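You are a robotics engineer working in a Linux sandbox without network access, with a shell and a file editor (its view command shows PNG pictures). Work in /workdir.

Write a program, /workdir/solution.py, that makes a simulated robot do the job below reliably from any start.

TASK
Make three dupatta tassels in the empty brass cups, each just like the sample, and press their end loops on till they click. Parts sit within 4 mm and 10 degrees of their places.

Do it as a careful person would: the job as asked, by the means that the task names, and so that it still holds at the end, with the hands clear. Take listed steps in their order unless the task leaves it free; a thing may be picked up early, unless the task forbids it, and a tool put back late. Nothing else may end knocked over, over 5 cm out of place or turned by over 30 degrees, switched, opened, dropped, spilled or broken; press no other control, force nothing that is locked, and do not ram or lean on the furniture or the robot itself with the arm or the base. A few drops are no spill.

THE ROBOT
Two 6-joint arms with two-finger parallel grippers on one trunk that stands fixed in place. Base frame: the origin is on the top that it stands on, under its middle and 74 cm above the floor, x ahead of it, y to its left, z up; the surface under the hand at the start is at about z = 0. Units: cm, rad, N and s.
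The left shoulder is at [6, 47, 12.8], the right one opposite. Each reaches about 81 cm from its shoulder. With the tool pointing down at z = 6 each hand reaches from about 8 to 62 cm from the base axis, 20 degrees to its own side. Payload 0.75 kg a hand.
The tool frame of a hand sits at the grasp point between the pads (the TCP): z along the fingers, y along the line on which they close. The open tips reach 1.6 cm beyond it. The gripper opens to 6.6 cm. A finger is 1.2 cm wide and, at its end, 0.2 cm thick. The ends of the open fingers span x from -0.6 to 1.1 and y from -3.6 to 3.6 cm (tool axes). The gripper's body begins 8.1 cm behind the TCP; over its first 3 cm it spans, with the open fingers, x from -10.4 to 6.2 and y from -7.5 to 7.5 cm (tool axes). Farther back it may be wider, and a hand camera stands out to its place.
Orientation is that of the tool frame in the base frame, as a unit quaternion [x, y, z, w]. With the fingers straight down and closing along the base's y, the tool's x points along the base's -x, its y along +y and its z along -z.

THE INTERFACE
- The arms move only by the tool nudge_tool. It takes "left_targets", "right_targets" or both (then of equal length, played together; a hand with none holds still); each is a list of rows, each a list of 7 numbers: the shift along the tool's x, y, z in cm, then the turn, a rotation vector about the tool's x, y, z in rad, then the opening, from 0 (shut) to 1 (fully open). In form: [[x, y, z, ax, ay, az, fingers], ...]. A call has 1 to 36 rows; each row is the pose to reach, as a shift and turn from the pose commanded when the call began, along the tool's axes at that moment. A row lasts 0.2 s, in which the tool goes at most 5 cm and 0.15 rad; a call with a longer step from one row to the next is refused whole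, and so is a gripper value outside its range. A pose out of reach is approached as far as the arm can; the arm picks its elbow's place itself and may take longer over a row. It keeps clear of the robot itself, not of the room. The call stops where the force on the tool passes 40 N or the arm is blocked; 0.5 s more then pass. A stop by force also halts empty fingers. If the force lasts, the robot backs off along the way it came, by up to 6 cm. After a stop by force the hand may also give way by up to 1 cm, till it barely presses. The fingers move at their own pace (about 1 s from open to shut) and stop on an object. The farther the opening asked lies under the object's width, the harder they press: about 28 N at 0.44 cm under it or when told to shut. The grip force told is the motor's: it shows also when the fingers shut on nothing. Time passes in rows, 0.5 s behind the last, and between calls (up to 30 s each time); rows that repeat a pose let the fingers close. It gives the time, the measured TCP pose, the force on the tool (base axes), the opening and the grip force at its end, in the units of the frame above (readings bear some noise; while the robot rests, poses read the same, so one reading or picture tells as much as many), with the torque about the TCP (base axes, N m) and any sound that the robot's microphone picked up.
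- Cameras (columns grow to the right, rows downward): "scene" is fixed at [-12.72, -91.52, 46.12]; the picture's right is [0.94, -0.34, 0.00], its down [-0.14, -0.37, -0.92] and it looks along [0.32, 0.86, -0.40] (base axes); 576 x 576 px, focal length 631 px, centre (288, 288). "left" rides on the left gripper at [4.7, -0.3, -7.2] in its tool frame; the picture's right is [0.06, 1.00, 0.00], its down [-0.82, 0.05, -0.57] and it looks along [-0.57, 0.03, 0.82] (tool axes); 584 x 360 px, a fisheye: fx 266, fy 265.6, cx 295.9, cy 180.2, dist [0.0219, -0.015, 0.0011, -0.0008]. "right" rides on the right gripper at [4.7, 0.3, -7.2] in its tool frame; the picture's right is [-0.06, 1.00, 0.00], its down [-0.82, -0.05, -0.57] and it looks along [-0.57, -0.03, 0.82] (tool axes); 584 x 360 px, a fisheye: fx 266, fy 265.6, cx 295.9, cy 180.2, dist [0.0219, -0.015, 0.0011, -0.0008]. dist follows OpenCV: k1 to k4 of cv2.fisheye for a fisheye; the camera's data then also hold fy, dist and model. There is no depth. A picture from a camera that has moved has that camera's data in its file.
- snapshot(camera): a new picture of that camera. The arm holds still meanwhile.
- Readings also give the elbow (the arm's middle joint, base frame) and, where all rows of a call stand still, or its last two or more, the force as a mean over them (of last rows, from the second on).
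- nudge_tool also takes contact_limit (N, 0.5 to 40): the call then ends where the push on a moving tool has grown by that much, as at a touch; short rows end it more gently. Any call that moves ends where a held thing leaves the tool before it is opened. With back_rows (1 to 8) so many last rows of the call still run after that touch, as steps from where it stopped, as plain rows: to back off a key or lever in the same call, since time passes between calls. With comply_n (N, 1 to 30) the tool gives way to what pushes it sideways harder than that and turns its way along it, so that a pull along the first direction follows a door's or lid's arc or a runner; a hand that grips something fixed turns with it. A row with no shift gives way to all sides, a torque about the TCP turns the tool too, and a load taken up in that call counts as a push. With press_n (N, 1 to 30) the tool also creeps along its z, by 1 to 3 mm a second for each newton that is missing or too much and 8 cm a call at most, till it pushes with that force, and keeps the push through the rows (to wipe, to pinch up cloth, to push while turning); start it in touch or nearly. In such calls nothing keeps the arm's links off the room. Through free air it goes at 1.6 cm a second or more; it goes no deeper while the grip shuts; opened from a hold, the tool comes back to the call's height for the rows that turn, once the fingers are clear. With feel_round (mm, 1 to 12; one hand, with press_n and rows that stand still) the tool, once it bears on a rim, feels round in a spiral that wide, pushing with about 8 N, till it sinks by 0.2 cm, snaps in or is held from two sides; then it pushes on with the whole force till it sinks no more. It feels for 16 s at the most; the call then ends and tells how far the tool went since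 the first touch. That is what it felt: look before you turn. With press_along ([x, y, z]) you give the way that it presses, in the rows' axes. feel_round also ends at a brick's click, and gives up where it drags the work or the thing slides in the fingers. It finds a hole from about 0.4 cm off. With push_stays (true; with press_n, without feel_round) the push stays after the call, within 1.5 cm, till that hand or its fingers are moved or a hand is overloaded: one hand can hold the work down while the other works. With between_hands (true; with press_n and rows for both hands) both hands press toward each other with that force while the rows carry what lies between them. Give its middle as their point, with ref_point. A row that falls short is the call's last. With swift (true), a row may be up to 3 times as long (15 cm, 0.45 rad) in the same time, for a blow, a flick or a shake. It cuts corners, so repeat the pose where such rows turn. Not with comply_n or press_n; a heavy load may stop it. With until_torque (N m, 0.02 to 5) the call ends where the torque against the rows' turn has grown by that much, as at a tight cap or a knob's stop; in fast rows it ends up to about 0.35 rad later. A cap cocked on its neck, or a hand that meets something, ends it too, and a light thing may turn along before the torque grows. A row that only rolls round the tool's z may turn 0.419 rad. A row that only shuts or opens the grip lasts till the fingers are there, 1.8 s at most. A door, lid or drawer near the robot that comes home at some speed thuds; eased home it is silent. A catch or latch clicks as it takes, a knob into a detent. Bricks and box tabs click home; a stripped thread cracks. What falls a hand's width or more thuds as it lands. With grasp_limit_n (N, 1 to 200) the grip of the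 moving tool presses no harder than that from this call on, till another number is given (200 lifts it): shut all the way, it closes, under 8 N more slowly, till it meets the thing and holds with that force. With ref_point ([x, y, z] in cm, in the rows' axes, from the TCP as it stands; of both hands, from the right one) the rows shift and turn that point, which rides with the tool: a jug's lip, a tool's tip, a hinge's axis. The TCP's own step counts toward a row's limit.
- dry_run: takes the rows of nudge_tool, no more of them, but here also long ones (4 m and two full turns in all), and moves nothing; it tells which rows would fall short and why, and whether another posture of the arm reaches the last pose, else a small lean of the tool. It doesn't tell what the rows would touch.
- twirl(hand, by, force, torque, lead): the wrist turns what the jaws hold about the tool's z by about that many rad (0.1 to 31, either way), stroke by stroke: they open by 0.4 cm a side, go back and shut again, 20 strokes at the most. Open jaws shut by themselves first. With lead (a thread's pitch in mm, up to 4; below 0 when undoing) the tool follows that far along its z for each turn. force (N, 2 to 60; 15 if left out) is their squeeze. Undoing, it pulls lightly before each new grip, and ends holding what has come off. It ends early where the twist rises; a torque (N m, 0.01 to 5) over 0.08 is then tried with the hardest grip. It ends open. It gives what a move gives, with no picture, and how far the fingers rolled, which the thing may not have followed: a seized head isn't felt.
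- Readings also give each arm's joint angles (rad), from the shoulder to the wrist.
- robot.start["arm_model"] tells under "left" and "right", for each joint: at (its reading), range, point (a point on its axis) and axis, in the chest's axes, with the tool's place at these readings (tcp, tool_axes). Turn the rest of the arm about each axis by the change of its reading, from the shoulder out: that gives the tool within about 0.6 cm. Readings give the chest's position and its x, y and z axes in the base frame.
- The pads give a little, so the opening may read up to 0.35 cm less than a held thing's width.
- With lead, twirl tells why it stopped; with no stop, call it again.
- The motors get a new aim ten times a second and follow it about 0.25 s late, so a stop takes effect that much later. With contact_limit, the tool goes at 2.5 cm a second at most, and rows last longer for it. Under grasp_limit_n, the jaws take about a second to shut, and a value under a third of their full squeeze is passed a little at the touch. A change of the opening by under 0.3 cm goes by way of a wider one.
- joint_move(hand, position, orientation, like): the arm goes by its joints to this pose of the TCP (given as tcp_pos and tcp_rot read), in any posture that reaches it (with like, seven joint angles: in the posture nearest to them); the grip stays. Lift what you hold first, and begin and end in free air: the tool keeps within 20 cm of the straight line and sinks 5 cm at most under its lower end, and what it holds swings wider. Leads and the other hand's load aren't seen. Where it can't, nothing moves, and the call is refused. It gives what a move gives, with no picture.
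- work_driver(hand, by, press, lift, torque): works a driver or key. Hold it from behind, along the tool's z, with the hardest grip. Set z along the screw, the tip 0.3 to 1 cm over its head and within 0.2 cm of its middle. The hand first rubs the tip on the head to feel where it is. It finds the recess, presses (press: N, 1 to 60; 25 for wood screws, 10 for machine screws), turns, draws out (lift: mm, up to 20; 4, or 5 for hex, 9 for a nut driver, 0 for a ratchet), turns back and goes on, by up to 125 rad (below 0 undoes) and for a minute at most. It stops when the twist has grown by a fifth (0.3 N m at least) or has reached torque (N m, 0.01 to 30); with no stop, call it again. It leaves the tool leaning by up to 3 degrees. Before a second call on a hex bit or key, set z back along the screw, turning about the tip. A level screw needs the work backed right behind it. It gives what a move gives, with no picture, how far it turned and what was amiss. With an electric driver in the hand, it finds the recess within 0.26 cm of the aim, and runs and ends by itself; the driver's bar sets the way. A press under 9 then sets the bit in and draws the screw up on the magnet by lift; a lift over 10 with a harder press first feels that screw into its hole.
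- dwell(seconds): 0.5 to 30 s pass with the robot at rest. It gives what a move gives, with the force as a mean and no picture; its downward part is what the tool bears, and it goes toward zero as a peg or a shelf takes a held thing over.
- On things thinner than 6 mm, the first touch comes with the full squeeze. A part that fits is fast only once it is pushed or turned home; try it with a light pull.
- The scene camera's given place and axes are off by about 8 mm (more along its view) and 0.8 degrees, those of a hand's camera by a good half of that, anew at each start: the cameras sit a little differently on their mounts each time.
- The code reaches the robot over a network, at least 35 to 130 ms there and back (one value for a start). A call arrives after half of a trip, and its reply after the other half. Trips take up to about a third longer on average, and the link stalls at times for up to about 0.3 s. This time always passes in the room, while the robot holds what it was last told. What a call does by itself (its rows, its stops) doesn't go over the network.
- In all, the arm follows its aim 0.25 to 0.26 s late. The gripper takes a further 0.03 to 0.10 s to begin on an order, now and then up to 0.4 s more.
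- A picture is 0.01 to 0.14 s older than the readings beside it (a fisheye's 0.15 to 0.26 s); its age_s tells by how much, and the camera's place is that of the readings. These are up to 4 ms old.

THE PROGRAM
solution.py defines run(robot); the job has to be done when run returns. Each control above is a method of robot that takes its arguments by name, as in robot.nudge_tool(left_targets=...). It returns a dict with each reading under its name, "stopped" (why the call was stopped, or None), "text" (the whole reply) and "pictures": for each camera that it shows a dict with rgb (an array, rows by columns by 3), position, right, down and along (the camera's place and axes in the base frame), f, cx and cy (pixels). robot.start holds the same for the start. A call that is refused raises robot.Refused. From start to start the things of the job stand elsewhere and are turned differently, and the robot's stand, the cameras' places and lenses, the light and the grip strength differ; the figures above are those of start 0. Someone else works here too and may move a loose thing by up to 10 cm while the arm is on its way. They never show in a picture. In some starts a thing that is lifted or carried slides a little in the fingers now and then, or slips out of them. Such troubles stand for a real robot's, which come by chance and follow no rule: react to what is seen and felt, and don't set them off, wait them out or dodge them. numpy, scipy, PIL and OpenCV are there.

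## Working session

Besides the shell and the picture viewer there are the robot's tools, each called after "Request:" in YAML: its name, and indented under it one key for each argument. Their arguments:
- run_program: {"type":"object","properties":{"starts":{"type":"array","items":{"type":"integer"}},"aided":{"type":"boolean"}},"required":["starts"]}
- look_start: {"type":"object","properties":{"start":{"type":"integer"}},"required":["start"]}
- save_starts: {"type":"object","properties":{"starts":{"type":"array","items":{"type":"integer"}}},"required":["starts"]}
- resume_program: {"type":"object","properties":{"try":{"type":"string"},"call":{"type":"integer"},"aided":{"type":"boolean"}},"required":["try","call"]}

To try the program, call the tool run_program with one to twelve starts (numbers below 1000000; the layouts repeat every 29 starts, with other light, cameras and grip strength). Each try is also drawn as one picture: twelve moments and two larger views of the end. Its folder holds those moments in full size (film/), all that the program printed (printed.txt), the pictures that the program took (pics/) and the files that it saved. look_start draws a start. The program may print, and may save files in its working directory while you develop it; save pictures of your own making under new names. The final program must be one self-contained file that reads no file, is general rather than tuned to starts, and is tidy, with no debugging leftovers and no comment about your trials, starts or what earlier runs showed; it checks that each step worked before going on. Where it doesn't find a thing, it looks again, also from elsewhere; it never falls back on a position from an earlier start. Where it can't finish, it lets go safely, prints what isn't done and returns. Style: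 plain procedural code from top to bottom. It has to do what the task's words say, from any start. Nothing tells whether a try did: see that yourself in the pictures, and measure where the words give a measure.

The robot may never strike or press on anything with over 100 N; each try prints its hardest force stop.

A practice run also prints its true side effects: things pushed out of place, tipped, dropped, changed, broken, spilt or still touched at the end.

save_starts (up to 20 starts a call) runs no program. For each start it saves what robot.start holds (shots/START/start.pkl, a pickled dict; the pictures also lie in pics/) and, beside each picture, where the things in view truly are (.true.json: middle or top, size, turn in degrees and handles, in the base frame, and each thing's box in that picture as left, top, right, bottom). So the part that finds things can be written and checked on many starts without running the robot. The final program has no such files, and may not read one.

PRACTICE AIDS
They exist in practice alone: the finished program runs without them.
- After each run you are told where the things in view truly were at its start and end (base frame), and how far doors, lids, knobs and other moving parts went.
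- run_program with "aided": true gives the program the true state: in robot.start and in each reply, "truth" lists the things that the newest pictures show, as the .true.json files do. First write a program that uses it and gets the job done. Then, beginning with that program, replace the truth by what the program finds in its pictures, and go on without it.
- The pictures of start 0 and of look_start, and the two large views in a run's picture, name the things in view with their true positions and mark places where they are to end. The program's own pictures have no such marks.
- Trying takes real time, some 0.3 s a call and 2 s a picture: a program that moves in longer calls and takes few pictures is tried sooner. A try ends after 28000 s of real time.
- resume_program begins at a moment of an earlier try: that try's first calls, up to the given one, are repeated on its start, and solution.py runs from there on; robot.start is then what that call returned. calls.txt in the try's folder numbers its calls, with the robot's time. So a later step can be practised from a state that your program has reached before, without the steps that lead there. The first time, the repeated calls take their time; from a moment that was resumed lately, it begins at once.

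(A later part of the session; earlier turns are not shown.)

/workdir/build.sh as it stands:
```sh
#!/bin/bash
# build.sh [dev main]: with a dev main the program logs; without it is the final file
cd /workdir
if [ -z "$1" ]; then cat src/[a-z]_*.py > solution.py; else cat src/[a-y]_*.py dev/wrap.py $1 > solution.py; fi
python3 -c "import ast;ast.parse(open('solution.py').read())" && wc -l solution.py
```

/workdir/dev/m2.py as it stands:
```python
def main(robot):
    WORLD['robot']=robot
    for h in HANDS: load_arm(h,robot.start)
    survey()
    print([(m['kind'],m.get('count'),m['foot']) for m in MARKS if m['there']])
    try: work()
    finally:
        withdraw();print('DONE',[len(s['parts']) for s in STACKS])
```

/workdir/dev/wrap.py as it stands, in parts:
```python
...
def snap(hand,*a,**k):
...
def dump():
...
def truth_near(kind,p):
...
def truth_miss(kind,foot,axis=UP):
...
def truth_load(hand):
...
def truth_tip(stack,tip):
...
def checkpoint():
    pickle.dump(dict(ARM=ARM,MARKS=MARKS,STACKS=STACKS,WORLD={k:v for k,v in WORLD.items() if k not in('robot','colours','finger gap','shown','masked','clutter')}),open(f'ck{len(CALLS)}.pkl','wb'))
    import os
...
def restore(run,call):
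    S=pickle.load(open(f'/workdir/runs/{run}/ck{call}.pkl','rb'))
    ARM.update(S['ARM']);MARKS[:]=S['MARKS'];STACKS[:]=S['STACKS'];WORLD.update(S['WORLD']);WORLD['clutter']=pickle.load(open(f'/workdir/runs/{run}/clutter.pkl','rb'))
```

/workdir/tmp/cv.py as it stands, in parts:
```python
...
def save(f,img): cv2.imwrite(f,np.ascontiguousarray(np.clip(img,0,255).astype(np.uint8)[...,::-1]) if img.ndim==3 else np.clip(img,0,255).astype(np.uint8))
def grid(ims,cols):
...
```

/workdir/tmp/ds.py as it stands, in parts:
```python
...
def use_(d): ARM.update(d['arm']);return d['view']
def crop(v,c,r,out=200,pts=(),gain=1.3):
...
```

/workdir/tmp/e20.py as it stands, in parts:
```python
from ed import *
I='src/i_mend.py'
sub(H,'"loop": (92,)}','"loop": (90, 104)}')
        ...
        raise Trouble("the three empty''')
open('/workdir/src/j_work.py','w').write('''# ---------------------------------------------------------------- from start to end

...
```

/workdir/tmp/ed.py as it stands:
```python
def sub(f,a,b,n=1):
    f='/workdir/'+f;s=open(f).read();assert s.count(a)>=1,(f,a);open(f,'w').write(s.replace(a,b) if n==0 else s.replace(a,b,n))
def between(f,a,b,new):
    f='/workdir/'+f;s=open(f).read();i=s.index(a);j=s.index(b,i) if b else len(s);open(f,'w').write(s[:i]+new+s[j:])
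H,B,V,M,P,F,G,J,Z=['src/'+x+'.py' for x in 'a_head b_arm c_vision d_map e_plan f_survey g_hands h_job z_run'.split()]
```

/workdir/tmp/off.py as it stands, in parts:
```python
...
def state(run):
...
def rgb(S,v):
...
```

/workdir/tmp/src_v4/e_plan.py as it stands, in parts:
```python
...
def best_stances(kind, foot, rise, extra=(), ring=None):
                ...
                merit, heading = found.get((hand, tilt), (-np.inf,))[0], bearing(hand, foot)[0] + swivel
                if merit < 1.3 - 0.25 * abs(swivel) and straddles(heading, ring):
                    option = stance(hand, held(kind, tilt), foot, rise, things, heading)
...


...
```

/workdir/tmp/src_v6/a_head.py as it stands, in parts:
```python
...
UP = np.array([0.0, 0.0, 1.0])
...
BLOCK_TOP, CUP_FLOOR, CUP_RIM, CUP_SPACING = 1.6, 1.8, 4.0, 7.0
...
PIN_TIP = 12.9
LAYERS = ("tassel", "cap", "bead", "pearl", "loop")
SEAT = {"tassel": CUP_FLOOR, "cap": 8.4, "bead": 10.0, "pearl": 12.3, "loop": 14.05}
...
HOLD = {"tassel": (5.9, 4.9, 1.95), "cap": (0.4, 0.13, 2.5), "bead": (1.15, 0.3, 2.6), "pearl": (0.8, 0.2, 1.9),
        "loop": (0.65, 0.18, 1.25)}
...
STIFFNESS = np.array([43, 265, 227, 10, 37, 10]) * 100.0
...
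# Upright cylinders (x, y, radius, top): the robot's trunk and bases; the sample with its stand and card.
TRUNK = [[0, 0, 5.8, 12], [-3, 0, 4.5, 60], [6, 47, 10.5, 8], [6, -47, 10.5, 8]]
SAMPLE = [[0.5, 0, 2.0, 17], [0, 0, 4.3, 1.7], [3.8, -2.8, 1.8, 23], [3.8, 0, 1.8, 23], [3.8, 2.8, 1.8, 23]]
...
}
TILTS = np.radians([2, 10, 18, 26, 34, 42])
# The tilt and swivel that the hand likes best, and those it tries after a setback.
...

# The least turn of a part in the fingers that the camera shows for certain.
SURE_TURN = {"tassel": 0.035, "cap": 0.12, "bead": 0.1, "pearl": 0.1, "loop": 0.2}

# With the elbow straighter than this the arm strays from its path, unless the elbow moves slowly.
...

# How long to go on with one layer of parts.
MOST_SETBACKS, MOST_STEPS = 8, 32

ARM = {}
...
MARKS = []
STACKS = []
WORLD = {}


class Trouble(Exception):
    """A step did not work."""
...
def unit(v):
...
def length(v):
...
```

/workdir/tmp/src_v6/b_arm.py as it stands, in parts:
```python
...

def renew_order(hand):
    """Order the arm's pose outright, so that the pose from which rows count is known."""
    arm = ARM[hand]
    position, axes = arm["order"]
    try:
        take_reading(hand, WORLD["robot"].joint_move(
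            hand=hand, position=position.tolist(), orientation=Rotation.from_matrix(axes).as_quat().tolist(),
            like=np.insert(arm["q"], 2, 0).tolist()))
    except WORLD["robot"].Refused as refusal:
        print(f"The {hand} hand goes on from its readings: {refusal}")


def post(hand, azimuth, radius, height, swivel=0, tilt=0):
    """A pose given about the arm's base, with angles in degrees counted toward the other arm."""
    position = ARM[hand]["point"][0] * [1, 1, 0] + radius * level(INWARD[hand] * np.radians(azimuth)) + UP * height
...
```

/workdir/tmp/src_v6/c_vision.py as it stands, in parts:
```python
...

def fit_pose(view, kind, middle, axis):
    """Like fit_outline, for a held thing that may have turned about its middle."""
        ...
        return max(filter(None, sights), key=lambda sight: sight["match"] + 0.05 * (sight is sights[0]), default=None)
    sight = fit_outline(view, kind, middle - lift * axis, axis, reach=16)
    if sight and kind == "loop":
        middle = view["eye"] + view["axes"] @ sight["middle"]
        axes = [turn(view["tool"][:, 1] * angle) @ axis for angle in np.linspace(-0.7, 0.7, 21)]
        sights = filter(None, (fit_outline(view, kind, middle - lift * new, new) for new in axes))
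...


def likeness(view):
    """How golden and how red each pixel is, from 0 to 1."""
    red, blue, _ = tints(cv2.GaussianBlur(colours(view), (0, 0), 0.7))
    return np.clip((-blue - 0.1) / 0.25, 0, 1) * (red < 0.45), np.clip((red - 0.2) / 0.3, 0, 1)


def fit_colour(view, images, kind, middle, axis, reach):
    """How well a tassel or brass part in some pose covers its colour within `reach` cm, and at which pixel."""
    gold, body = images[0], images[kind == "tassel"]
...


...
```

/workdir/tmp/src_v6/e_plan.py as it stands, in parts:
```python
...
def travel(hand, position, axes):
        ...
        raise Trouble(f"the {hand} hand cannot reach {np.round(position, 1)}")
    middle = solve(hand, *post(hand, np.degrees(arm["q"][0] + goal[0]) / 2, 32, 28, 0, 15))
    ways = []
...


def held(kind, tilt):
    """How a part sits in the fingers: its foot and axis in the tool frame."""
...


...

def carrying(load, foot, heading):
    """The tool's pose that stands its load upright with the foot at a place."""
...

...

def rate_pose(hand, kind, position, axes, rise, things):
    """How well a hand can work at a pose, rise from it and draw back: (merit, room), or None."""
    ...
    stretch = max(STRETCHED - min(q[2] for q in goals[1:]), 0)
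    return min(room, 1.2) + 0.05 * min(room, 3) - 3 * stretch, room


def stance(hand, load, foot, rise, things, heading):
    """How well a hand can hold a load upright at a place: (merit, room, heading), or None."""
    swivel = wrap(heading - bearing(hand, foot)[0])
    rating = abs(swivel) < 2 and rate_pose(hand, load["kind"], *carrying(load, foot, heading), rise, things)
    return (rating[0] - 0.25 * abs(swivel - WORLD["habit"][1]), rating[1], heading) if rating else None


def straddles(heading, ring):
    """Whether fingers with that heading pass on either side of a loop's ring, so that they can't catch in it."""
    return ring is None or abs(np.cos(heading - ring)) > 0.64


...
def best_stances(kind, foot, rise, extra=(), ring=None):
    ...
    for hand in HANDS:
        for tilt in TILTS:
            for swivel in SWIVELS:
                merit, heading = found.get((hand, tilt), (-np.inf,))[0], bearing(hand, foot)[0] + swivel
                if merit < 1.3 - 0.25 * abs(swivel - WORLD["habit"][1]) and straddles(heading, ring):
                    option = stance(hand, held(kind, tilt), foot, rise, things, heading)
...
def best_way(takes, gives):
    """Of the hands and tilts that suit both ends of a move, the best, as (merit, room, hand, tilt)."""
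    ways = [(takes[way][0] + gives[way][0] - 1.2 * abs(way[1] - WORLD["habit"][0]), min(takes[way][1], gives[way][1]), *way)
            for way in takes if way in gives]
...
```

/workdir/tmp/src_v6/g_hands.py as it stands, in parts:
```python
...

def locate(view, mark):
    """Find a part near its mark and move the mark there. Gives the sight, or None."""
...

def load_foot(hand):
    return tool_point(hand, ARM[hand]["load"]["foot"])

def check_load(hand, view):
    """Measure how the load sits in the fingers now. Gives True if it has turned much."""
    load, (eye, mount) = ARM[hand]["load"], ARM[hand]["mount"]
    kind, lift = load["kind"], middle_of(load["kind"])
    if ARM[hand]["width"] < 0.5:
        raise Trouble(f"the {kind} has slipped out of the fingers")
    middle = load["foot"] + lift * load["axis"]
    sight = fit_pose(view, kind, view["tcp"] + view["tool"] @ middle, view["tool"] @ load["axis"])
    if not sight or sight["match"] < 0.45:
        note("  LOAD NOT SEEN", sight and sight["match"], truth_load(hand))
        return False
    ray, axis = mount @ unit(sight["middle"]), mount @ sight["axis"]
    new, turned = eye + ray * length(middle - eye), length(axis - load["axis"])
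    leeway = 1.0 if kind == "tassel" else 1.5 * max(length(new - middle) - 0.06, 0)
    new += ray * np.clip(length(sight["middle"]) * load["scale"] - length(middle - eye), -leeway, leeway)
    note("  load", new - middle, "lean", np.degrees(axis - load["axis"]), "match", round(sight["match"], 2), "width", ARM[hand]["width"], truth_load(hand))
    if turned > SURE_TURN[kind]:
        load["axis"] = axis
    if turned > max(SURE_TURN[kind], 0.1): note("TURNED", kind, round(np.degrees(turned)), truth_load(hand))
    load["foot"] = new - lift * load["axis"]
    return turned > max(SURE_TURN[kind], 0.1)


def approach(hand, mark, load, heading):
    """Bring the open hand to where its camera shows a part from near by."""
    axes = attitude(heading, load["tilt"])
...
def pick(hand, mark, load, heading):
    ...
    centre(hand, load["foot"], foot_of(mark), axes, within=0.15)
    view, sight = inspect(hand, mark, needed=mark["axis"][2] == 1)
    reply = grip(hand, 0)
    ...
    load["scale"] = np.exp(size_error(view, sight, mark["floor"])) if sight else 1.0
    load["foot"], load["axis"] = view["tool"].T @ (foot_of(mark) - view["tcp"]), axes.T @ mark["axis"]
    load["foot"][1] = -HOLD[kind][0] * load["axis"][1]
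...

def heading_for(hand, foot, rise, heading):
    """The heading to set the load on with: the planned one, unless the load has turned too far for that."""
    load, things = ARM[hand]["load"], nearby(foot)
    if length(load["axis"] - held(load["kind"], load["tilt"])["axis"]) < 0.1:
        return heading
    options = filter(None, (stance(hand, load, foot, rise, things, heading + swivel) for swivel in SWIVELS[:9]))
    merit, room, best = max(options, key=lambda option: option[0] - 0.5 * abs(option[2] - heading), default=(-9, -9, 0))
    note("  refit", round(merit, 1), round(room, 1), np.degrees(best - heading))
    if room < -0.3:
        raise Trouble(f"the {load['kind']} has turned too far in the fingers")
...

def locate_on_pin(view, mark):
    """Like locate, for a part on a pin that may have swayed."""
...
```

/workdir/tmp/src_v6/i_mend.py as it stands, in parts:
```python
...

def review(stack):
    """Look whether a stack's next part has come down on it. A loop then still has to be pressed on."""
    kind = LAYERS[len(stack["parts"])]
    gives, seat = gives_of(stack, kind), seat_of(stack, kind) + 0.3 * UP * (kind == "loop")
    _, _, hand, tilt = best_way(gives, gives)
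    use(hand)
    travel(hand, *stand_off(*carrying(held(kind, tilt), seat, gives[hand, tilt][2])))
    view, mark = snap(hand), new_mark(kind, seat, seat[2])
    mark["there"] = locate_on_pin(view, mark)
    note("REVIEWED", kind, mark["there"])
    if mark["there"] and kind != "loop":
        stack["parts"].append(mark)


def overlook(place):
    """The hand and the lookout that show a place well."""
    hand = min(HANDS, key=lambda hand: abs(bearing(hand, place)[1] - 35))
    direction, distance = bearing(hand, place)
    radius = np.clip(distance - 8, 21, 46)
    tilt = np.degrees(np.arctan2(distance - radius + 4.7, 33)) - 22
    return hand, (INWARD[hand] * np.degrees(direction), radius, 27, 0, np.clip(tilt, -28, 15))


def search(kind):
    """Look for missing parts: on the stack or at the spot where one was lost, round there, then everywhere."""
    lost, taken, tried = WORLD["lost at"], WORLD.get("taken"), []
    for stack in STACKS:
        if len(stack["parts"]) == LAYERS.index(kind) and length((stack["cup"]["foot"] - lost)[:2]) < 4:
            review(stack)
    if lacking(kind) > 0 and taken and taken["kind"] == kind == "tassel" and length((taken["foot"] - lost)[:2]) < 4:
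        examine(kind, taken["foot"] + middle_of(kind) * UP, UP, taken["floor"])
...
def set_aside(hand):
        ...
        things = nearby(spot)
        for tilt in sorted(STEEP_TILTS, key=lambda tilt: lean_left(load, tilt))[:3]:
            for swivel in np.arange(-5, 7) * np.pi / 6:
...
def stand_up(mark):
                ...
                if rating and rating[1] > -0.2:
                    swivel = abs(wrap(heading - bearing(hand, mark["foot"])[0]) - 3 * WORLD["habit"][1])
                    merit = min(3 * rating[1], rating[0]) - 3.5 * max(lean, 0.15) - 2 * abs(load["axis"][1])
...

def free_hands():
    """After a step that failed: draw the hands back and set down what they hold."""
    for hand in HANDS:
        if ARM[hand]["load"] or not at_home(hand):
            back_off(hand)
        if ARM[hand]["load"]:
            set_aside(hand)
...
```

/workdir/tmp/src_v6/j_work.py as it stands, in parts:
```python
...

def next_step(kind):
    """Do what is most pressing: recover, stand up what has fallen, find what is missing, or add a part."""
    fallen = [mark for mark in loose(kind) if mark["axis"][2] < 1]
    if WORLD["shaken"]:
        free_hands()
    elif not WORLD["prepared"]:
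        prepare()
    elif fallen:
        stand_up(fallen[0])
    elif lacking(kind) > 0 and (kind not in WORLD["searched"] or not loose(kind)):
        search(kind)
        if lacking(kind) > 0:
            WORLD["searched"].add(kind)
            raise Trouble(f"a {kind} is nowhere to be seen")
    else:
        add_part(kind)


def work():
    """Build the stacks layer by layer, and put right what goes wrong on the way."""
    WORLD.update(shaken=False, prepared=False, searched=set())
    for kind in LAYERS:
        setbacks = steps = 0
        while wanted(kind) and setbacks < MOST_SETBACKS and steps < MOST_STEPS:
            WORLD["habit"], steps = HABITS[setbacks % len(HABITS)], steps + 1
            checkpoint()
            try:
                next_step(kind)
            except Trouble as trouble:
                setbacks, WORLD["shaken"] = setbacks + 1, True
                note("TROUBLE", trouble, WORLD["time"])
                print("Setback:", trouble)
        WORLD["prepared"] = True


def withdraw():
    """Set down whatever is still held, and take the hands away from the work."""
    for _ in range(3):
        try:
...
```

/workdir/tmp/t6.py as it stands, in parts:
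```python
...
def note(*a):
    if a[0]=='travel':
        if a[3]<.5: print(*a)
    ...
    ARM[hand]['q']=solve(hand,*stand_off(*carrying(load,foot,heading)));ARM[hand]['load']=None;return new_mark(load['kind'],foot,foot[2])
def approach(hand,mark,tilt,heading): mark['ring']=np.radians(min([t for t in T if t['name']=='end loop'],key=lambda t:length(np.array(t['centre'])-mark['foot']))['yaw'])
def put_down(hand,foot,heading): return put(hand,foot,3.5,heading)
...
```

```bash
cd /workdir/tmp; python3 - <<'E'
from ed import *
I,W='src/i_mend.py','src/j_work.py'
# head
sub(H,"[6, 47, 10.5, 8], [6, -47, 10.5, 8]]","[6, 47, 12.3, 8.8], [6, -47, 12.3, 8.8]]")
between(H,"TILTS = np.radians([2","STEEP_TILTS",'''
# How far the fingers lean from straight down, away from the arm's base, and how far the hand turns from pointing so.
TILTS, BEST_TILT = np.radians([2, 10, 18, 26, 34, 42]), 0.3
TABLE_TILTS = np.r_[TILTS, np.radians([-12, -24])]
''')
sub(H,'''# The least turn of a part in the fingers that the camera shows for certain.
SURE_TURN = {"tassel": 0.035, "cap": 0.12, "bead": 0.1, "pearl": 0.1, "loop": 0.2}
''','''# The least turn of a part in the fingers that the camera shows for certain, and the most that the hand makes up for.
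SURE_TURN = {"tassel": 0.035, "cap": 0.12, "bead": 0.1, "pearl": 0.1, "loop": 0.3}
MOST_TURN = 0.45
''')
sub(H,'''# How long to go on with one layer of parts.
MOST_SETBACKS, MOST_STEPS = 8, 32
''','''# How long to go on: the setbacks with one kind of part, and the steps in all.
MOST_SETBACKS, MOST_STEPS = 8, 100
''')
sub(H,"STACKS = []\n","STACKS = []\nSHUNNED = []\n")
# arm
between(B,"def renew_order","def post",'''def renew_order(hand):
    """Order the arm outright to where it is, so that the pose from which rows count is known."""
    arm = ARM[hand]
    arm["aim"], arm["wander"] = arm["q"] + lag(hand, arm["q"], np.zeros(6)), np.zeros(6)
    position, axes = arm["order"] = chain(hand, arm["aim"], true=False)[:2]
    try:
        take_reading(hand, WORLD["robot"].joint_move(
            hand=hand, position=position.tolist(), orientation=Rotation.from_matrix(axes).as_quat().tolist(),
            like=np.insert(arm["q"], 2, 0).tolist()))
    except WORLD["robot"].Refused as refusal:
        print(f"The {hand} hand goes on from its readings: {refusal}")


''')
# vision
between(V,"def fit_pose","    sight = fit_outline(view, kind, middle - lift * axis, axis, reach=16)",'''def fit_pose(view, kind, foot, axis):
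    """Like fit_outline, for a held thing that may have turned about the line between the fingers."""
    lift, hold, pivot = middle_of(kind), HOLD[kind][0], view["tool"][:, 1]
    if kind in ("tassel", "cap"):
        sights = []
        for angle in (0, 0.3, -0.3, 0.6, -0.6, 0.9, -0.9):
            new = turn(pivot * angle) @ axis
            sights.append(fit_outline(view, kind, foot + hold * (axis - new), new, reach=14, lean=0.2))
            if sights[0] and sights[0]["match"] > 0.8:
                break
        return max(filter(None, sights), key=lambda sight: sight["match"] + 0.08 * (sight is sights[0]), default=None)
''')
sub(V,"sight = fit_outline(view, kind, middle - lift * axis, axis, reach=16)","sight = fit_outline(view, kind, foot, axis, reach=16)")
sub(V,'turn(view["tool"][:, 1] * angle) @ axis for angle in np.linspace(-0.7','turn(pivot * angle) @ axis for angle in np.linspace(-0.7')
between(V,"def likeness","def fit_colour",'''def likeness(view):
    """How golden and how red each pixel is, from 0 to 1. On the bluish tray less gold is enough."""
    red, blue, _ = tints(cv2.GaussianBlur(colours(view), (0, 0), 0.7))
    ground = cv2.medianBlur(np.uint8(1000 * np.clip(blue, 0, 0.2)), 51) / np.float32(1000)
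    return np.clip((ground - blue - 0.1) / 0.25, 0, 1) * (red < 0.45), np.clip((red - 0.2) / 0.3, 0, 1)


''')
# plan
sub(P,'''    middle = solve(hand, *post(hand, np.degrees''','''    if abs(arm["aim"] - arm["q"] - lag(hand, arm["q"], arm["way"])).max() > 0.025:
        note("RENEW", hand, arm["aim"] - arm["q"] - lag(hand, arm["q"], arm["way"]))
        renew_order(hand)
    middle = solve(hand, *post(hand, np.degrees''')
between(P,"def held(kind","def carrying",'''def gripped(kind, axis, tilt, x, depth):
    """A load: its foot and axis in the tool frame, if the lowest fingertip is so deep under the place where it is held."""
    z = max(tip_z + ((tip_x - x) * np.sin(tilt) - depth) / np.cos(tilt) for tip_x, _, tip_z in FINGERTIP[1:3])
    return {"kind": kind, "tilt": tilt, "foot": np.array([x, 0, z]) - HOLD[kind][0] * axis, "axis": axis}


def held(kind, tilt):
    """How a part that stands sits in the fingers."""
    height, tips, _ = HOLD[kind]
    return gripped(kind, attitude(0, tilt).T @ UP, tilt, 0.35 + 0.7 * np.sin(tilt) * (kind == "cap"), height - tips)


def held_lying(mark, heading, tilt):
    """How a part that lies sits in the fingers, whose tips stay clear of the ground."""
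    kind = mark["kind"]
    height = resting(kind, mark["axis"]) + (HOLD[kind][0] - middle_of(kind)) * mark["axis"][2]
    return gripped(kind, attitude(heading, tilt).T @ mark["axis"], tilt, 0.4, min(height - 0.22, 0.9))


''')
sub(P,'''def rate_pose(''','''def shun(hand):
    """Remember the hand's pose as one in which a step went wrong."""
    SHUNNED.append((hand, *pose(hand)))


def dislike(hand, position, axes):
    """How much a pose is like those in which steps went wrong."""
    return sum(max(1 - length(turn_of(axes @ bad.T)) / 0.6, 0) for other, place, bad in SHUNNED
               if other == hand and length((position - place)[:2]) < 5)


def rate_pose(''')
sub(P,"- 3 * stretch, room","- 3 * stretch - dislike(hand, position, axes), room")
between(P,"def stance(","def straddles",'''def stance(hand, load, foot, rise, things, heading):
    """How well a hand can hold a load upright at a place: (merit, room, heading), or None.

    Seen along the row of cups, one pin would stand before the next."""
    swivel = abs(wrap(heading - bearing(hand, foot)[0]))
    rating = swivel < 2 and rate_pose(hand, load["kind"], *carrying(load, foot, heading), rise, things)
    in_line = foot[2] > CUP_RIM and abs(np.sin(heading - WORLD["row"])) < 0.2
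    return (rating[0] - 0.25 * swivel - 0.3 * in_line, rating[1], heading) if rating else None


''')
sub(P,"        for tilt in TILTS:\n",'        for tilt in TILTS if foot[2] > CUP_FLOOR - 0.1 or kind == "tassel" else TABLE_TILTS:\n')
sub(P,'abs(swivel - WORLD["habit"][1]) and straddles','abs(swivel) and straddles')
sub(P,'abs(way[1] - WORLD["habit"][0])','abs(way[1] - BEST_TILT)')
sub(I,''' - 3 * WORLD["habit"][1])''',')')
# hands
between(G,"def check_load","def approach",'''def check_load(hand, view):
    """Measure how the load sits in the fingers now. Gives True if it has turned much."""
    load, (eye, mount) = ARM[hand]["load"], ARM[hand]["mount"]
    kind, lift = load["kind"], middle_of(load["kind"])
    if ARM[hand]["width"] < 0.5:
        raise Trouble(f"the {kind} has slipped out of the fingers")
    sight = fit_pose(view, kind, view["tcp"] + view["tool"] @ load["foot"], view["tool"] @ load["axis"])
    if not sight or sight["match"] < 0.45:
        note("LOAD NOT SEEN", sight and sight["match"], truth_load(hand))
        return False
    ray, axis = mount @ unit(sight["middle"]), mount @ sight["axis"]
    turned = length(axis - load["axis"])
    if turned > SURE_TURN[kind]:
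        load["foot"], load["axis"] = load["foot"] + HOLD[kind][0] * (load["axis"] - axis), axis
    middle = load["foot"] + lift * load["axis"]
    new = eye + ray * length(middle - eye)
    leeway = 1.0 if kind == "tassel" else 1.5 * max(length(new - middle) - 0.06, 0)
    new += ray * np.clip(length(sight["middle"]) * load["scale"] - length(middle - eye), -leeway, leeway)
    load["foot"] = new - lift * load["axis"]
    note("  load", new - middle, "turned", round(np.degrees(turned)), "match", round(sight["match"], 2), "width", ARM[hand]["width"], truth_load(hand))
    if turned > max(SURE_TURN[kind], 0.1): note("TURNED", kind, round(np.degrees(turned)), truth_load(hand))
    return turned > max(SURE_TURN[kind], 0.1)


''')
between(G,'''    view, sight = inspect(hand, mark, needed=''','''    load["foot"], load["axis"] = view["tool"].T''','''    if length(tool_point(hand, load["foot"]) - foot_of(mark)) > 0.5:
        raise Trouble(f"the fingers do not get down round the {kind}")
    load["scale"], view = np.exp(size_error(view, sight, mark["floor"])), snap(hand)
    sight = locate(view, mark, within=0.18)
    if sight:
        load["scale"] = np.exp(size_error(view, sight, mark["floor"]))
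    reply = grip(hand, 0)
    position, axes = pose(hand)
    note("  gripped", arm["width"], reply[hand + "_finger_force"], "off", axes.T @ (foot_of(mark) - position) - load["foot"], "moved", position - view["tcp"])
    if abs(arm["width"] - HOLD[kind][2]) > 0.4:
        grip(hand, opening(kind))
        raise Trouble(f"the fingers did not close on the {kind}")
''')
between(G,"def locate(view","def load_foot",'''def locate(view, mark, within=np.inf):
    """Find a part near its mark and move the mark there. Gives the sight, or None."""
    sight = sight_of(view, mark)
    foot = sight and ground_at(view, sight, mark["floor"])
    if not sight or length((foot - mark["foot"])[:2]) > within:
        return None
    note("  located", foot - mark["foot"], truth_miss(mark["kind"], foot))
    mark["foot"] = foot
    return sight


def inspect(hand, mark):
    """Make sure that a part still is at its mark."""
    view = snap(hand)
    sight = locate(view, mark)
    if not sight:
        mark["there"], WORLD["lost at"] = False, mark["foot"]
        raise Trouble(f"a {mark['kind']} is not where it was")
    return view, sight


''')
between(G,"def heading_for","    options = filter(None, (stance",'''def heading_for(hand, foot, rise, heading):
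    """The heading to set the load on with: the planned one, unless the load has turned too far for that."""
    load, things = ARM[hand]["load"], nearby(foot)
    turned = length(load["axis"] - held(load["kind"], load["tilt"])["axis"])
    if turned < 0.1:
        return heading
''')
sub(G,"    if room < -0.3:","    if room < -0.3 or turned > MOST_TURN:")
between(G,"def locate_on_pin",None,'''def place_on_pin(view, mark, rise=0.0):
    """Where a part on a pin is, which may have swayed, if it stands so far above its mark; or None."""
    for shift in [0 * UP] + [0.6 * level(k * np.pi / 3) for k in range(6)]:
        moved = {**mark, "foot": mark["foot"] + shift + rise * UP, "floor": mark["floor"] + rise}
        if locate(view, moved):
            return moved["foot"]
    return None


def bare_tip(view, stack, bare_from):
    """Where the tip of a stack's pin shows, or None."""
    upright = stack["cup"]["foot"] + PIN_TIP * UP
    tip = find_tip(view, upright, bare_from)
    return tip if tip is not None and length(tip - upright) < 0.9 else None


def sight_pin(view, stack):
    """Where a stack's tip is, by the median of cup, tip and its top large part; and that part's mark, if it shows."""
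    cup, part = stack["cup"]["foot"], stack["parts"][:3][-1]
    tip, place = bare_tip(view, stack, SEAT[LAYERS[len(stack["parts"])]]), place_on_pin(view, part)
    note("  tip", tip if tip is None else tip - cup, "guess", place if place is None else place - cup, 1.0, truth_tip(stack, cup if tip is None else tip))
    if tip is None:
        WORLD["doubted"] = stack
        raise Trouble("the pin of a tassel is not to be seen")
    if place is None:
        return np.r_[(tip + cup)[:2] / 2, tip[2]], None
    return np.r_[np.median([cup, tip, place], 0)[:2], tip[2]], {**part, "foot": place}


def pushed_aside(view, part):
    """Whether the pin has given way since a part on it was sighted."""
    place = place_on_pin(view, part)
    share = (part["floor"] + 1.2 * middle_of(part["kind"]) - CUP_FLOOR) / PIN_TIP
    note("  pin moved", place if place is None else (place - part["foot"]) / share)
    return place is None or length(place - part["foot"]) > 0.6 * share


def came_along(view, part, rise):
    """Whether a part on the pin has risen by about that much: then, taken for halfway up, it seems farther off."""
    place = place_on_pin(view, part, rise / 2)
    return place is not None and (place - part["foot"])[:2] @ (part["foot"] - view["eye"])[:2] > 0


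def press(hand, foot, heading):
    """Push the held loop home, harder and harder, till it clicks or slips off. Gives True at the click."""
    arm = ARM[hand]
    goal = solve(hand, *carrying(arm["load"], foot, heading), arm["q"])
    if goal is None:
        raise Trouble(f"the {hand} hand cannot reach far enough to press")
    _, _, axes, points = chain(hand, goal)
    torque = np.cross(axes, foot - points) @ -UP
    way = np.where(abs(torque) > 1, np.sign(torque), arm["way"])
    for force in (0, 3, 6, 9, 12, 15):
        reply = send(hand, [goal + lag(hand, goal, way) + force * torque / STIFFNESS] * 2)
        miss = load_foot(hand) - foot
        note("  press", force, miss, reply[hand + "_force"], arm["width"], arm["heard"], truth_load(hand))
        if "snap" in arm["heard"] or length(miss[:2]) > 0.45 or miss[2] < -0.45:
            break
    send(hand, [arm["q"] + lag(hand, goal, 0 * way)] * 2)
    arm["wander"] = np.zeros(6)
    return "snap" in arm["heard"]


def enter(hand, tip, part, heading):
    """Lower the load over the tip of the pin. Gives True if it has gone on, and a loop if it has clicked."""
    arm = ARM[hand]
    arm["heard"], loop = "", arm["load"]["kind"] == "loop"
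    hover(hand, tip + 0.45 * UP, heading)
    lower(hand, tip - (0.45 if loop else 1.0) * UP, heading, step=0.25, within=0.15)
    if loop and "snap" in arm["heard"]:
        return True
    view = snap(hand)
    note("  entered", load_foot(hand) - tip, truth_load(hand))
    deep = loop or load_foot(hand)[2] < tip[2] - 0.55
    if not deep or check_load(hand, view) or (part and pushed_aside(view, part)):
        return False
    return not loop or press(hand, np.r_[tip[:2], SEAT["loop"]], heading)


def draw_off(hand, tip, part):
    """Lift the load off the pin. If the tassel comes along, the pin is in its hole: then put both back and give False."""
    position, axes = pose(hand)
    rise = np.clip(tip[2] - load_foot(hand)[2], 0.9, 1.3)
    slide(hand, position + rise * UP, axes, pace=0.5)
    if part and came_along(snap(hand), part, rise):
        note("CAME ALONG", truth_load(hand))
        slide(hand, position, axes, pace=0.5)
        return False
    slide(hand, pose(hand)[0] + (tip[2] + 2.3 - load_foot(hand)[2]) * UP, axes)
    return True


def thread(hand, stack, heading):
    """Set the held part on a tassel's pin."""
    arm = ARM[hand]
    kind = arm["load"]["kind"]
    seat = seat_of(stack, kind)
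    for nudge in nudges(heading):
        heading, view = carry(hand, seat + level(heading), rise_over(kind), heading)
        (tip, part), upright = sight_pin(view, stack), dict(arm["load"])
        if enter(hand, tip + nudge, part, heading):
            break
        note("MISSED", kind, load_foot(hand) - tip, truth_load(hand))
        if not draw_off(hand, tip, part):
            arm["load"] = upright
            break
        check_load(hand, snap(hand))
    else:
        raise Trouble(f"the {kind} does not go onto the pin")
    if kind != "loop":
        bring(hand, seat + 0.5 * UP, heading, pace=0.8)
        lower(hand, seat + 0.05 * UP, heading, within=0.15)
        note("  seated", load_foot(hand) - seat, truth_load(hand))
    elif "snap" not in arm["heard"]:
        press(hand, seat, heading)
    release(hand)
    mark = new_mark(kind, seat, seat[2])
    if kind == "loop": note("  ring", np.degrees(WORLD["row"]), truth_near(kind, seat))
    if "snap" not in arm["heard"] if kind == "loop" else place_on_pin(snap(hand), mark) is None:
        mark["there"], WORLD["lost at"], WORLD["doubted"] = False, seat, stack
        raise Trouble(f"the {kind} does not sit on its pin")
    stack["parts"].append(mark)


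''')
# mend
between(I,"def review","def overlook",'''def review(stack):
    """Look whether a stack still stands, and whether its next part has come down on it.

    A loop that has come down still has to be pressed on."""
    kind = LAYERS[len(stack["parts"])]
    seat, WORLD["doubted"] = seat_of(stack, kind) + 0.3 * UP * (kind == "loop"), None
    for _ in range(3 if stack["parts"] else 1):
        gives = gives_of(stack, kind)
        _, _, hand, tilt = best_way(gives, gives)
        use(hand)
        ARM[hand]["grip"] = 1.0
        travel(hand, *stand_off(*carrying(held(kind, tilt), seat, gives[hand, tilt][2])))
        view, mark = snap(hand), new_mark(kind, seat, seat[2])
        place = place_on_pin(view, mark)
        mark["there"] = place is not None and length(place - seat) < 0.6
        if kind == "loop" and mark["there"]:
            return
        stands = bare_tip(view, stack, SEAT["loop"] - 1.5 * (kind != "pearl")) is not None
        note("REVIEWED", kind, mark["there"], stands)
        mark["there"] &= stands
        if mark["there"]:
            stack["parts"].append(mark)
        if stands:
            return
        shun(hand)
    while stack["parts"]:
        stack["parts"].pop()["there"], WORLD["lost at"] = False, seat


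''')
sub(I,'''        if ARM[hand]["load"] or not at_home(hand):
            back_off(hand)''','''        if ARM[hand]["load"] or not at_home(hand):
            shun(hand)
            back_off(hand)''')
between(W,"def next_step","def withdraw",'''def next_step(kind):
    """Do what is most pressing: recover, stand up what has fallen, find what is missing, or add a part."""
    fallen = [mark for mark in loose(kind) if mark["axis"][2] < 1]
    if WORLD["shaken"]:
        free_hands()
    elif WORLD["doubted"]:
        review(WORLD["doubted"])
    elif not WORLD["prepared"]:
        prepare()
    elif fallen:
        stand_up(fallen[0])
    elif lacking(kind) > 0 and (kind not in WORLD["searched"] or not loose(kind)):
        search(kind)
        if lacking(kind) > 0:
            WORLD["searched"].add(kind)
            raise Trouble(f"a {kind} is nowhere to be seen")
    else:
        add_part(kind)


def work():
    """Build the stacks layer by layer, and put right what goes wrong on the way."""
    WORLD.update(shaken=False, doubted=None, prepared=False, searched=set(), setbacks=dict.fromkeys(LAYERS, 0))
    for _ in range(MOST_STEPS):
        kinds = [kind for kind in LAYERS if wanted(kind) and WORLD["setbacks"][kind] < MOST_SETBACKS]
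        if not kinds:
            break
        checkpoint()
        try:
            next_step(kinds[0])
        except Trouble as trouble:
            WORLD["setbacks"][kinds[0]] += 1
            WORLD["shaken"], WORLD["prepared"] = True, WORLD["prepared"] or WORLD["setbacks"]["tassel"] >= 4
            note("TROUBLE", trouble, WORLD["time"])
            print("Setback:", trouble)


''')
sub('dev/wrap.py',"pickle.dump(dict(ARM=ARM,MARKS=MARKS,STACKS=STACKS,","pickle.dump(dict(ARM=ARM,MARKS=MARKS,STACKS=STACKS,SHUNNED=SHUNNED,")
sub('dev/wrap.py',"STACKS[:]=S['STACKS'];","STACKS[:]=S['STACKS'];SHUNNED[:]=S.get('SHUNNED',[]);")
E
cd /workdir; grep -n "habit\|HABITS\|locate_on_pin\|lean_of\|pin_tip\|needed=" src/*.py; ./build.sh dev/m2.py; cd tmp; time python3 t6.py 2 5 6 7 11 15 22
```

```text
2252 solution.py
===== 2
  cups 0.15279946
  rack 0.5499292
  sample 0.39758515
RENEW left [ 0.6  0.7 -0.8  0.   0.1  1. ]
cpu 9.80875849723816 [0, 0, 0]
===== 5
  cups 0.15711263
  rack 0.5505066
  sample 0.38701513
RENEW left [ 0.6  0.5 -0.5  0.1  0.   0.8]
cpu 7.699993371963501 [0, 0, 0]
===== 6
  cups 0.13426107
  rack 0.5492853
  sample 0.38202465
RENEW left [ 0.7  0.5 -0.3 -0.1 -0.1  0.8]
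cpu 6.4367289543151855 [0, 0, 0]
===== 7
  cups 0.21446943
  rack 0.5592379
  sample 0.34425473
RENEW left [ 0.7  0.9 -0.9  0.   0.1  1. ]
cpu 5.635220050811768 [0, 0, 0]
===== 11
  cups 0.11848959
  rack 0.54513866
  sample 0.37136215
RENEW left [ 0.9  1.  -1.2 -0.1  0.3  1.1]
cpu 5.028304815292358 [0, 0, 0]
===== 15
  cups 0.09280598
  rack 0.5233224
  sample 0.37786245
RENEW left [ 0.6  0.6 -0.7  0.   0.   0.9]
cpu 9.114799976348877 [0, 0, 0]
===== 22
  cups 0.1464844
  rack 0.5820523
  sample 0.4075848
RENEW left [ 0.6  0.4 -0.4 -0.1 -0.   0.9]
cpu 5.401468992233276 [0, 0, 0]Traceback (most recent call last):
  File "<string>", line 400, in renew_order
KeyError: 'robot'

During handling of the above exception, another exception occurred:

Traceback (most recent call last):
  File "<string>", line 1195, in travel
  File "<string>", line 403, in renew_order
KeyError: 'robot'
Traceback (most recent call last):
  File "<string>", line 400, in renew_order
KeyError: 'robot'

During handling of the above exception, another exception occurred:

Traceback (most recent call last):
  File "<string>", line 1195, in travel
  File "<string>", line 403, in renew_order
KeyError: 'robot'
Traceback (most recent call last):
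  File "<string>", line 400, in renew_order
KeyError: 'robot'

During handling of the above exception, another exception occurred:

Traceback (most recent call last):
  File "<string>", line 1195, in travel
  File "<string>", line 403, in renew_order
KeyError: 'robot'
Traceback (most recent call last):
  File "<string>", line 400, in renew_order
KeyError: 'robot'

During handling of the above exception, another exception occurred:

Traceback (most recent call last):
  File "<string>", line 1195, in travel
  File "<string>", line 403, in renew_order
KeyError: 'robot'
Traceback (most recent call last):
  File "<string>", line 400, in renew_order
KeyError: 'robot'

During handling of the above exception, another exception occurred:

Traceback (most recent call last):
  File "<string>", line 1195, in travel
  File "<string>", line 403, in renew_order
KeyError: 'robot'
Traceback (most recent call last):
  File "<string>", line 400, in renew_order
KeyError: 'robot'

During handling of the above exception, another exception occurred:

Traceback (most recent call last):
  File "<string>", line 1195, in travel
  File "<string>", line 403, in renew_order
KeyError: 'robot'
Traceback (most recent call last):
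  File "<string>", line 400, in renew_order
KeyError: 'robot'

During handling of the above exception, another exception occurred:

Traceback (most recent call last):
  File "<string>", line 1195, in travel
  File "<string>", line 403, in renew_order
KeyError: 'robot'

real	1m30.629s
user	1m31.026s
sys	0m3.833s
```

```bash
cd /workdir/tmp; python3 - <<'E'
from ed import *
I='src/i_mend.py'
sub(I,'''SEAT["loop"] - 1.5 * (kind != "pearl"))''','''SEAT[LAYERS[min(len(stack["parts"]) + 1, 4)]])''')
sub('tmp/t6.py',"def free_hands","def renew_order(hand): pass\ndef free_hands")
sub('tmp/t6.py',"    if a[0]=='travel':","    if a[0]=='RENEW' or a[0][0]==' ': pass\n    elif a[0]=='travel':")
E
cat > q15.py <<'E'
from ds import *
np.set_printoptions(suppress=True,precision=2,linewidth=200)
S=state('018_start3');ims=[]
for n in (44,45,46,47,48,49,50,51,52):
    v=S['ALL'][n];rgb(S,v);L=held('cap',np.radians(18))
    t=time.time();s=fit_pose(v,'cap',v['tcp']+v['tool']@L['foot'],v['tool']@L['axis'])
    T=[t for t in S['CALLS'][v['call']-1][2]['truth'] if t['name']=='bell cap'];T=min(T,key=lambda t:length(np.array(t['centre'])-v['tcp']))
    print(n,s['match'],np.degrees(np.arccos((v['axes']@s['axis'])[2])),T['tilt'],time.time()-t)
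    ims.append(crop(v,v['tcp']+v['tool']@(L['foot']+.8*L['axis']),2.2,300,[(s['pixels'],(255,0,255))]))
save('/workdir/tmp/a.png',grid(ims,3))
for kind in('cap',):
    R=[]
    for d in pickle.load(open(f'ds_{kind}.pkl','rb')):
        if d['held']:
            v=use_(d);s=fit_pose(v,kind,d['foot'],UP)
            R.append((s['match'],np.degrees(np.arccos((v['axes']@s['axis'])[2])),d['tilt']))
    print(np.array(R).T)
S=state('018_start3')
V=[S['ALL'][n] for n in(309,310,311)]
for v in V: rgb(S,v)
t=time.time();likeness(V[0]);print(time.time()-t)
for v in V: print(fit_rest([v],'loop',np.array([18.27,-19.98,.4+.65]),.4,.5))
E
rm -f a.png; python3 q15.py;  time python3 t6.py 2 5 6 7 11 15 22
```

```text
44 0.828125 1.981839801355136 0 0.03462529182434082
45 0.8125 2.3081001413947715 0 0.028025150299072266
46 0.7966101694915254 50.221680847136255 41 0.13025808334350586
47 0.8166666666666667 42.56244870119942 41 0.12826156616210938
48 0.8305084745762712 56.31544850064842 56 0.12927627563476562
49 0.7894736842105263 45.475520957051835 42 0.12882113456726074
50 0.8421052631578947 38.080466779352975 35 0.027490854263305664
51 0.7931034482758621 37.077084101041685 35 0.12937140464782715
52 0.8421052631578947 37.29519526310201 35 0.02916121482849121
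[[ 0.81  0.86  0.92  0.97  0.72  0.8   0.83  0.73  0.81  0.84  0.95  0.93  0.93  0.95  0.84  0.86  0.92  0.77  0.81  0.93  0.83  0.83  0.83  0.86  0.89  0.87  0.9   0.92  0.85  0.77  0.75  0.85
   0.89  0.87  0.8   0.93  0.86  0.88  0.88  0.85  0.86  0.86  0.67  0.86  0.85  0.86  0.84  0.87  0.82  0.87  0.85  0.85  0.77  0.9 ]
 [ 1.09  0.48  2.58  3.14  3.98  2.05  0.98  1.24  1.1   1.38  3.16  2.28  3.45  3.09  1.36  0.3   1.73  2.08  0.92  1.23  0.74  2.12  0.28  0.66  1.72  1.62  2.3   7.18  1.29  1.05  2.66  2.01
   1.34  2.38  3.72  2.12  1.19  1.7   0.96 13.    3.11  2.49  1.19  0.84  0.8   3.21  0.48  0.71  0.54  1.9   1.91  0.69  1.04  5.55]
 [ 0.    0.    0.    0.    0.    0.    1.    1.    1.    0.    1.    0.    0.    0.    0.    1.    0.    0.    0.    1.    0.    0.    0.    0.    0.    0.    0.    1.    0.    0.    1.    2.
   2.    2.    2.    2.    1.    1.    0.    1.    2.    2.    0.    0.    0.    0.    0.    0.    0.    0.    0.    0.    0.    0.  ]]
0.016846179962158203
(np.float32(0.9357371), array([ 18.27, -19.98,   1.09]), array([ 0.37,  0.9 , -0.24]))
(np.float32(0.77178717), array([ 18.26, -20.04,   1.05]), array([0., 0., 1.]))
(np.float32(0.83984035), array([ 18.27, -20.02,   1.05]), array([0., 0., 1.]))
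===== 2
MOVE bead [ 21.9 -43.   -0. ] to [32.8 -2.5  1.8] right 42 rooms 0.5 4.3
RELAY loop [ 32.3 -40.4   0. ] to [18.  0.  0.] right 18 room 0.8
cpu 59.73279881477356 [5, 5, 5]
===== 5
MOVE bead [ 12.9 -25.   -0. ] to [27.5  2.7  1.8] right 18 rooms 0.4 4.4
RELAY loop [ 16.4 -11.    0.4] to [15.  9.  0.] right 18 room 0.4
cpu 71.73169827461243 [5, 5, 5]
===== 6
MOVE cap [ 19.9 -35.5  -0. ] to [36.8 10.   1.8] right 34 rooms 1.6 0.5
RELAY bead [ 38.6 -33.8   0. ] to [24.  0.  0.] right 18 room 0.2
cpu 67.5045850276947 [5, 5, 5]
===== 7
cpu 54.832300662994385 [5, 5, 5]
===== 11
RELAY bead [ 17.9 -36.2  -0. ] to [24.  0.  0.] right -24 room 2.0
MOVE loop [ 48.7 -39.1  -0. ] to [37.7  7.1  1.8] right 26 rooms 0.5 2.5
MOVE loop [ 47.9 -32.9   0. ] to [37.6 -6.9  1.8] right 26 rooms 0.3 5.2
cpu 54.9611029624939 [5, 5, 5]
===== 15
MOVE cap [53.4  3.  -0. ] to [38.2  9.2  1.8] right 34 rooms 1.4 0.4
cpu 48.87413501739502 [5, 5, 5]
===== 22
MOVE cap [40.8 -9.3  0.4] to [32.6  3.1  1.8] right 18 rooms 0.4 4.3
cpu 48.27305817604065 [5, 5, 5]
real	7m22.816s
user	7m22.626s
sys	0m3.100s
```

View /workdir/tmp/a.png

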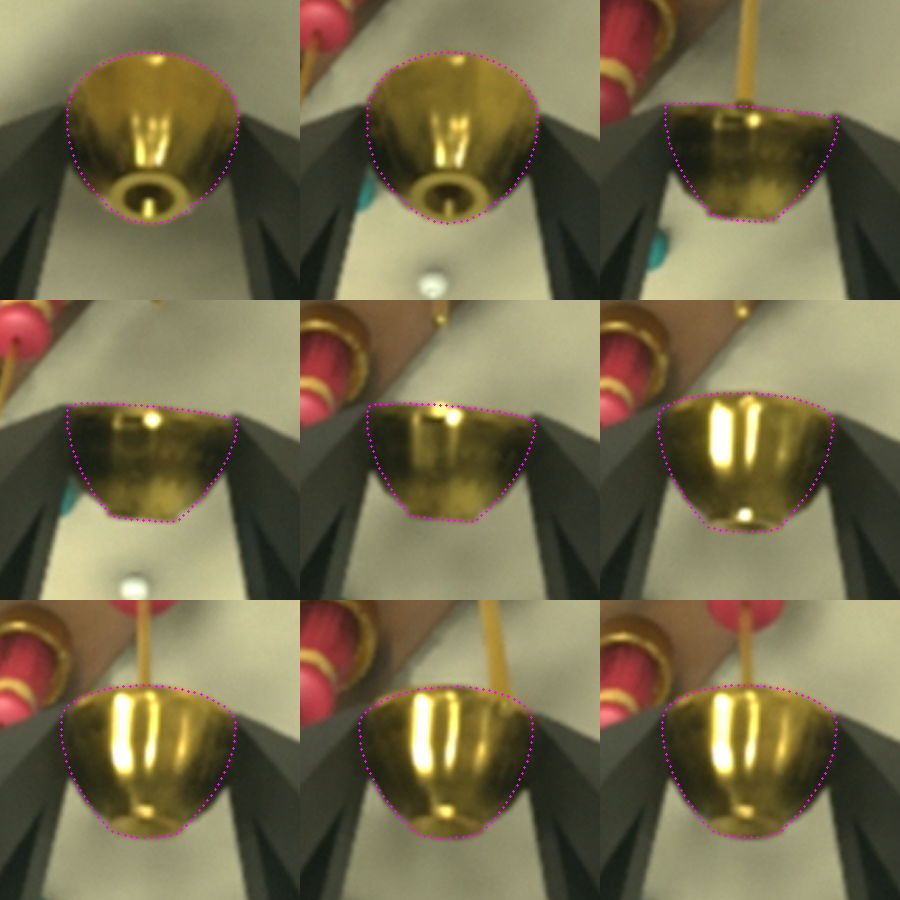

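```bash
cd /workdir/tmp; python3 - <<'E'
from ed import *
sub(H,'"cap": 0.12,','"cap": 0.15,')
E
cd /workdir; ./build.sh dev/m2.py
```

```text
2252 solution.py
```

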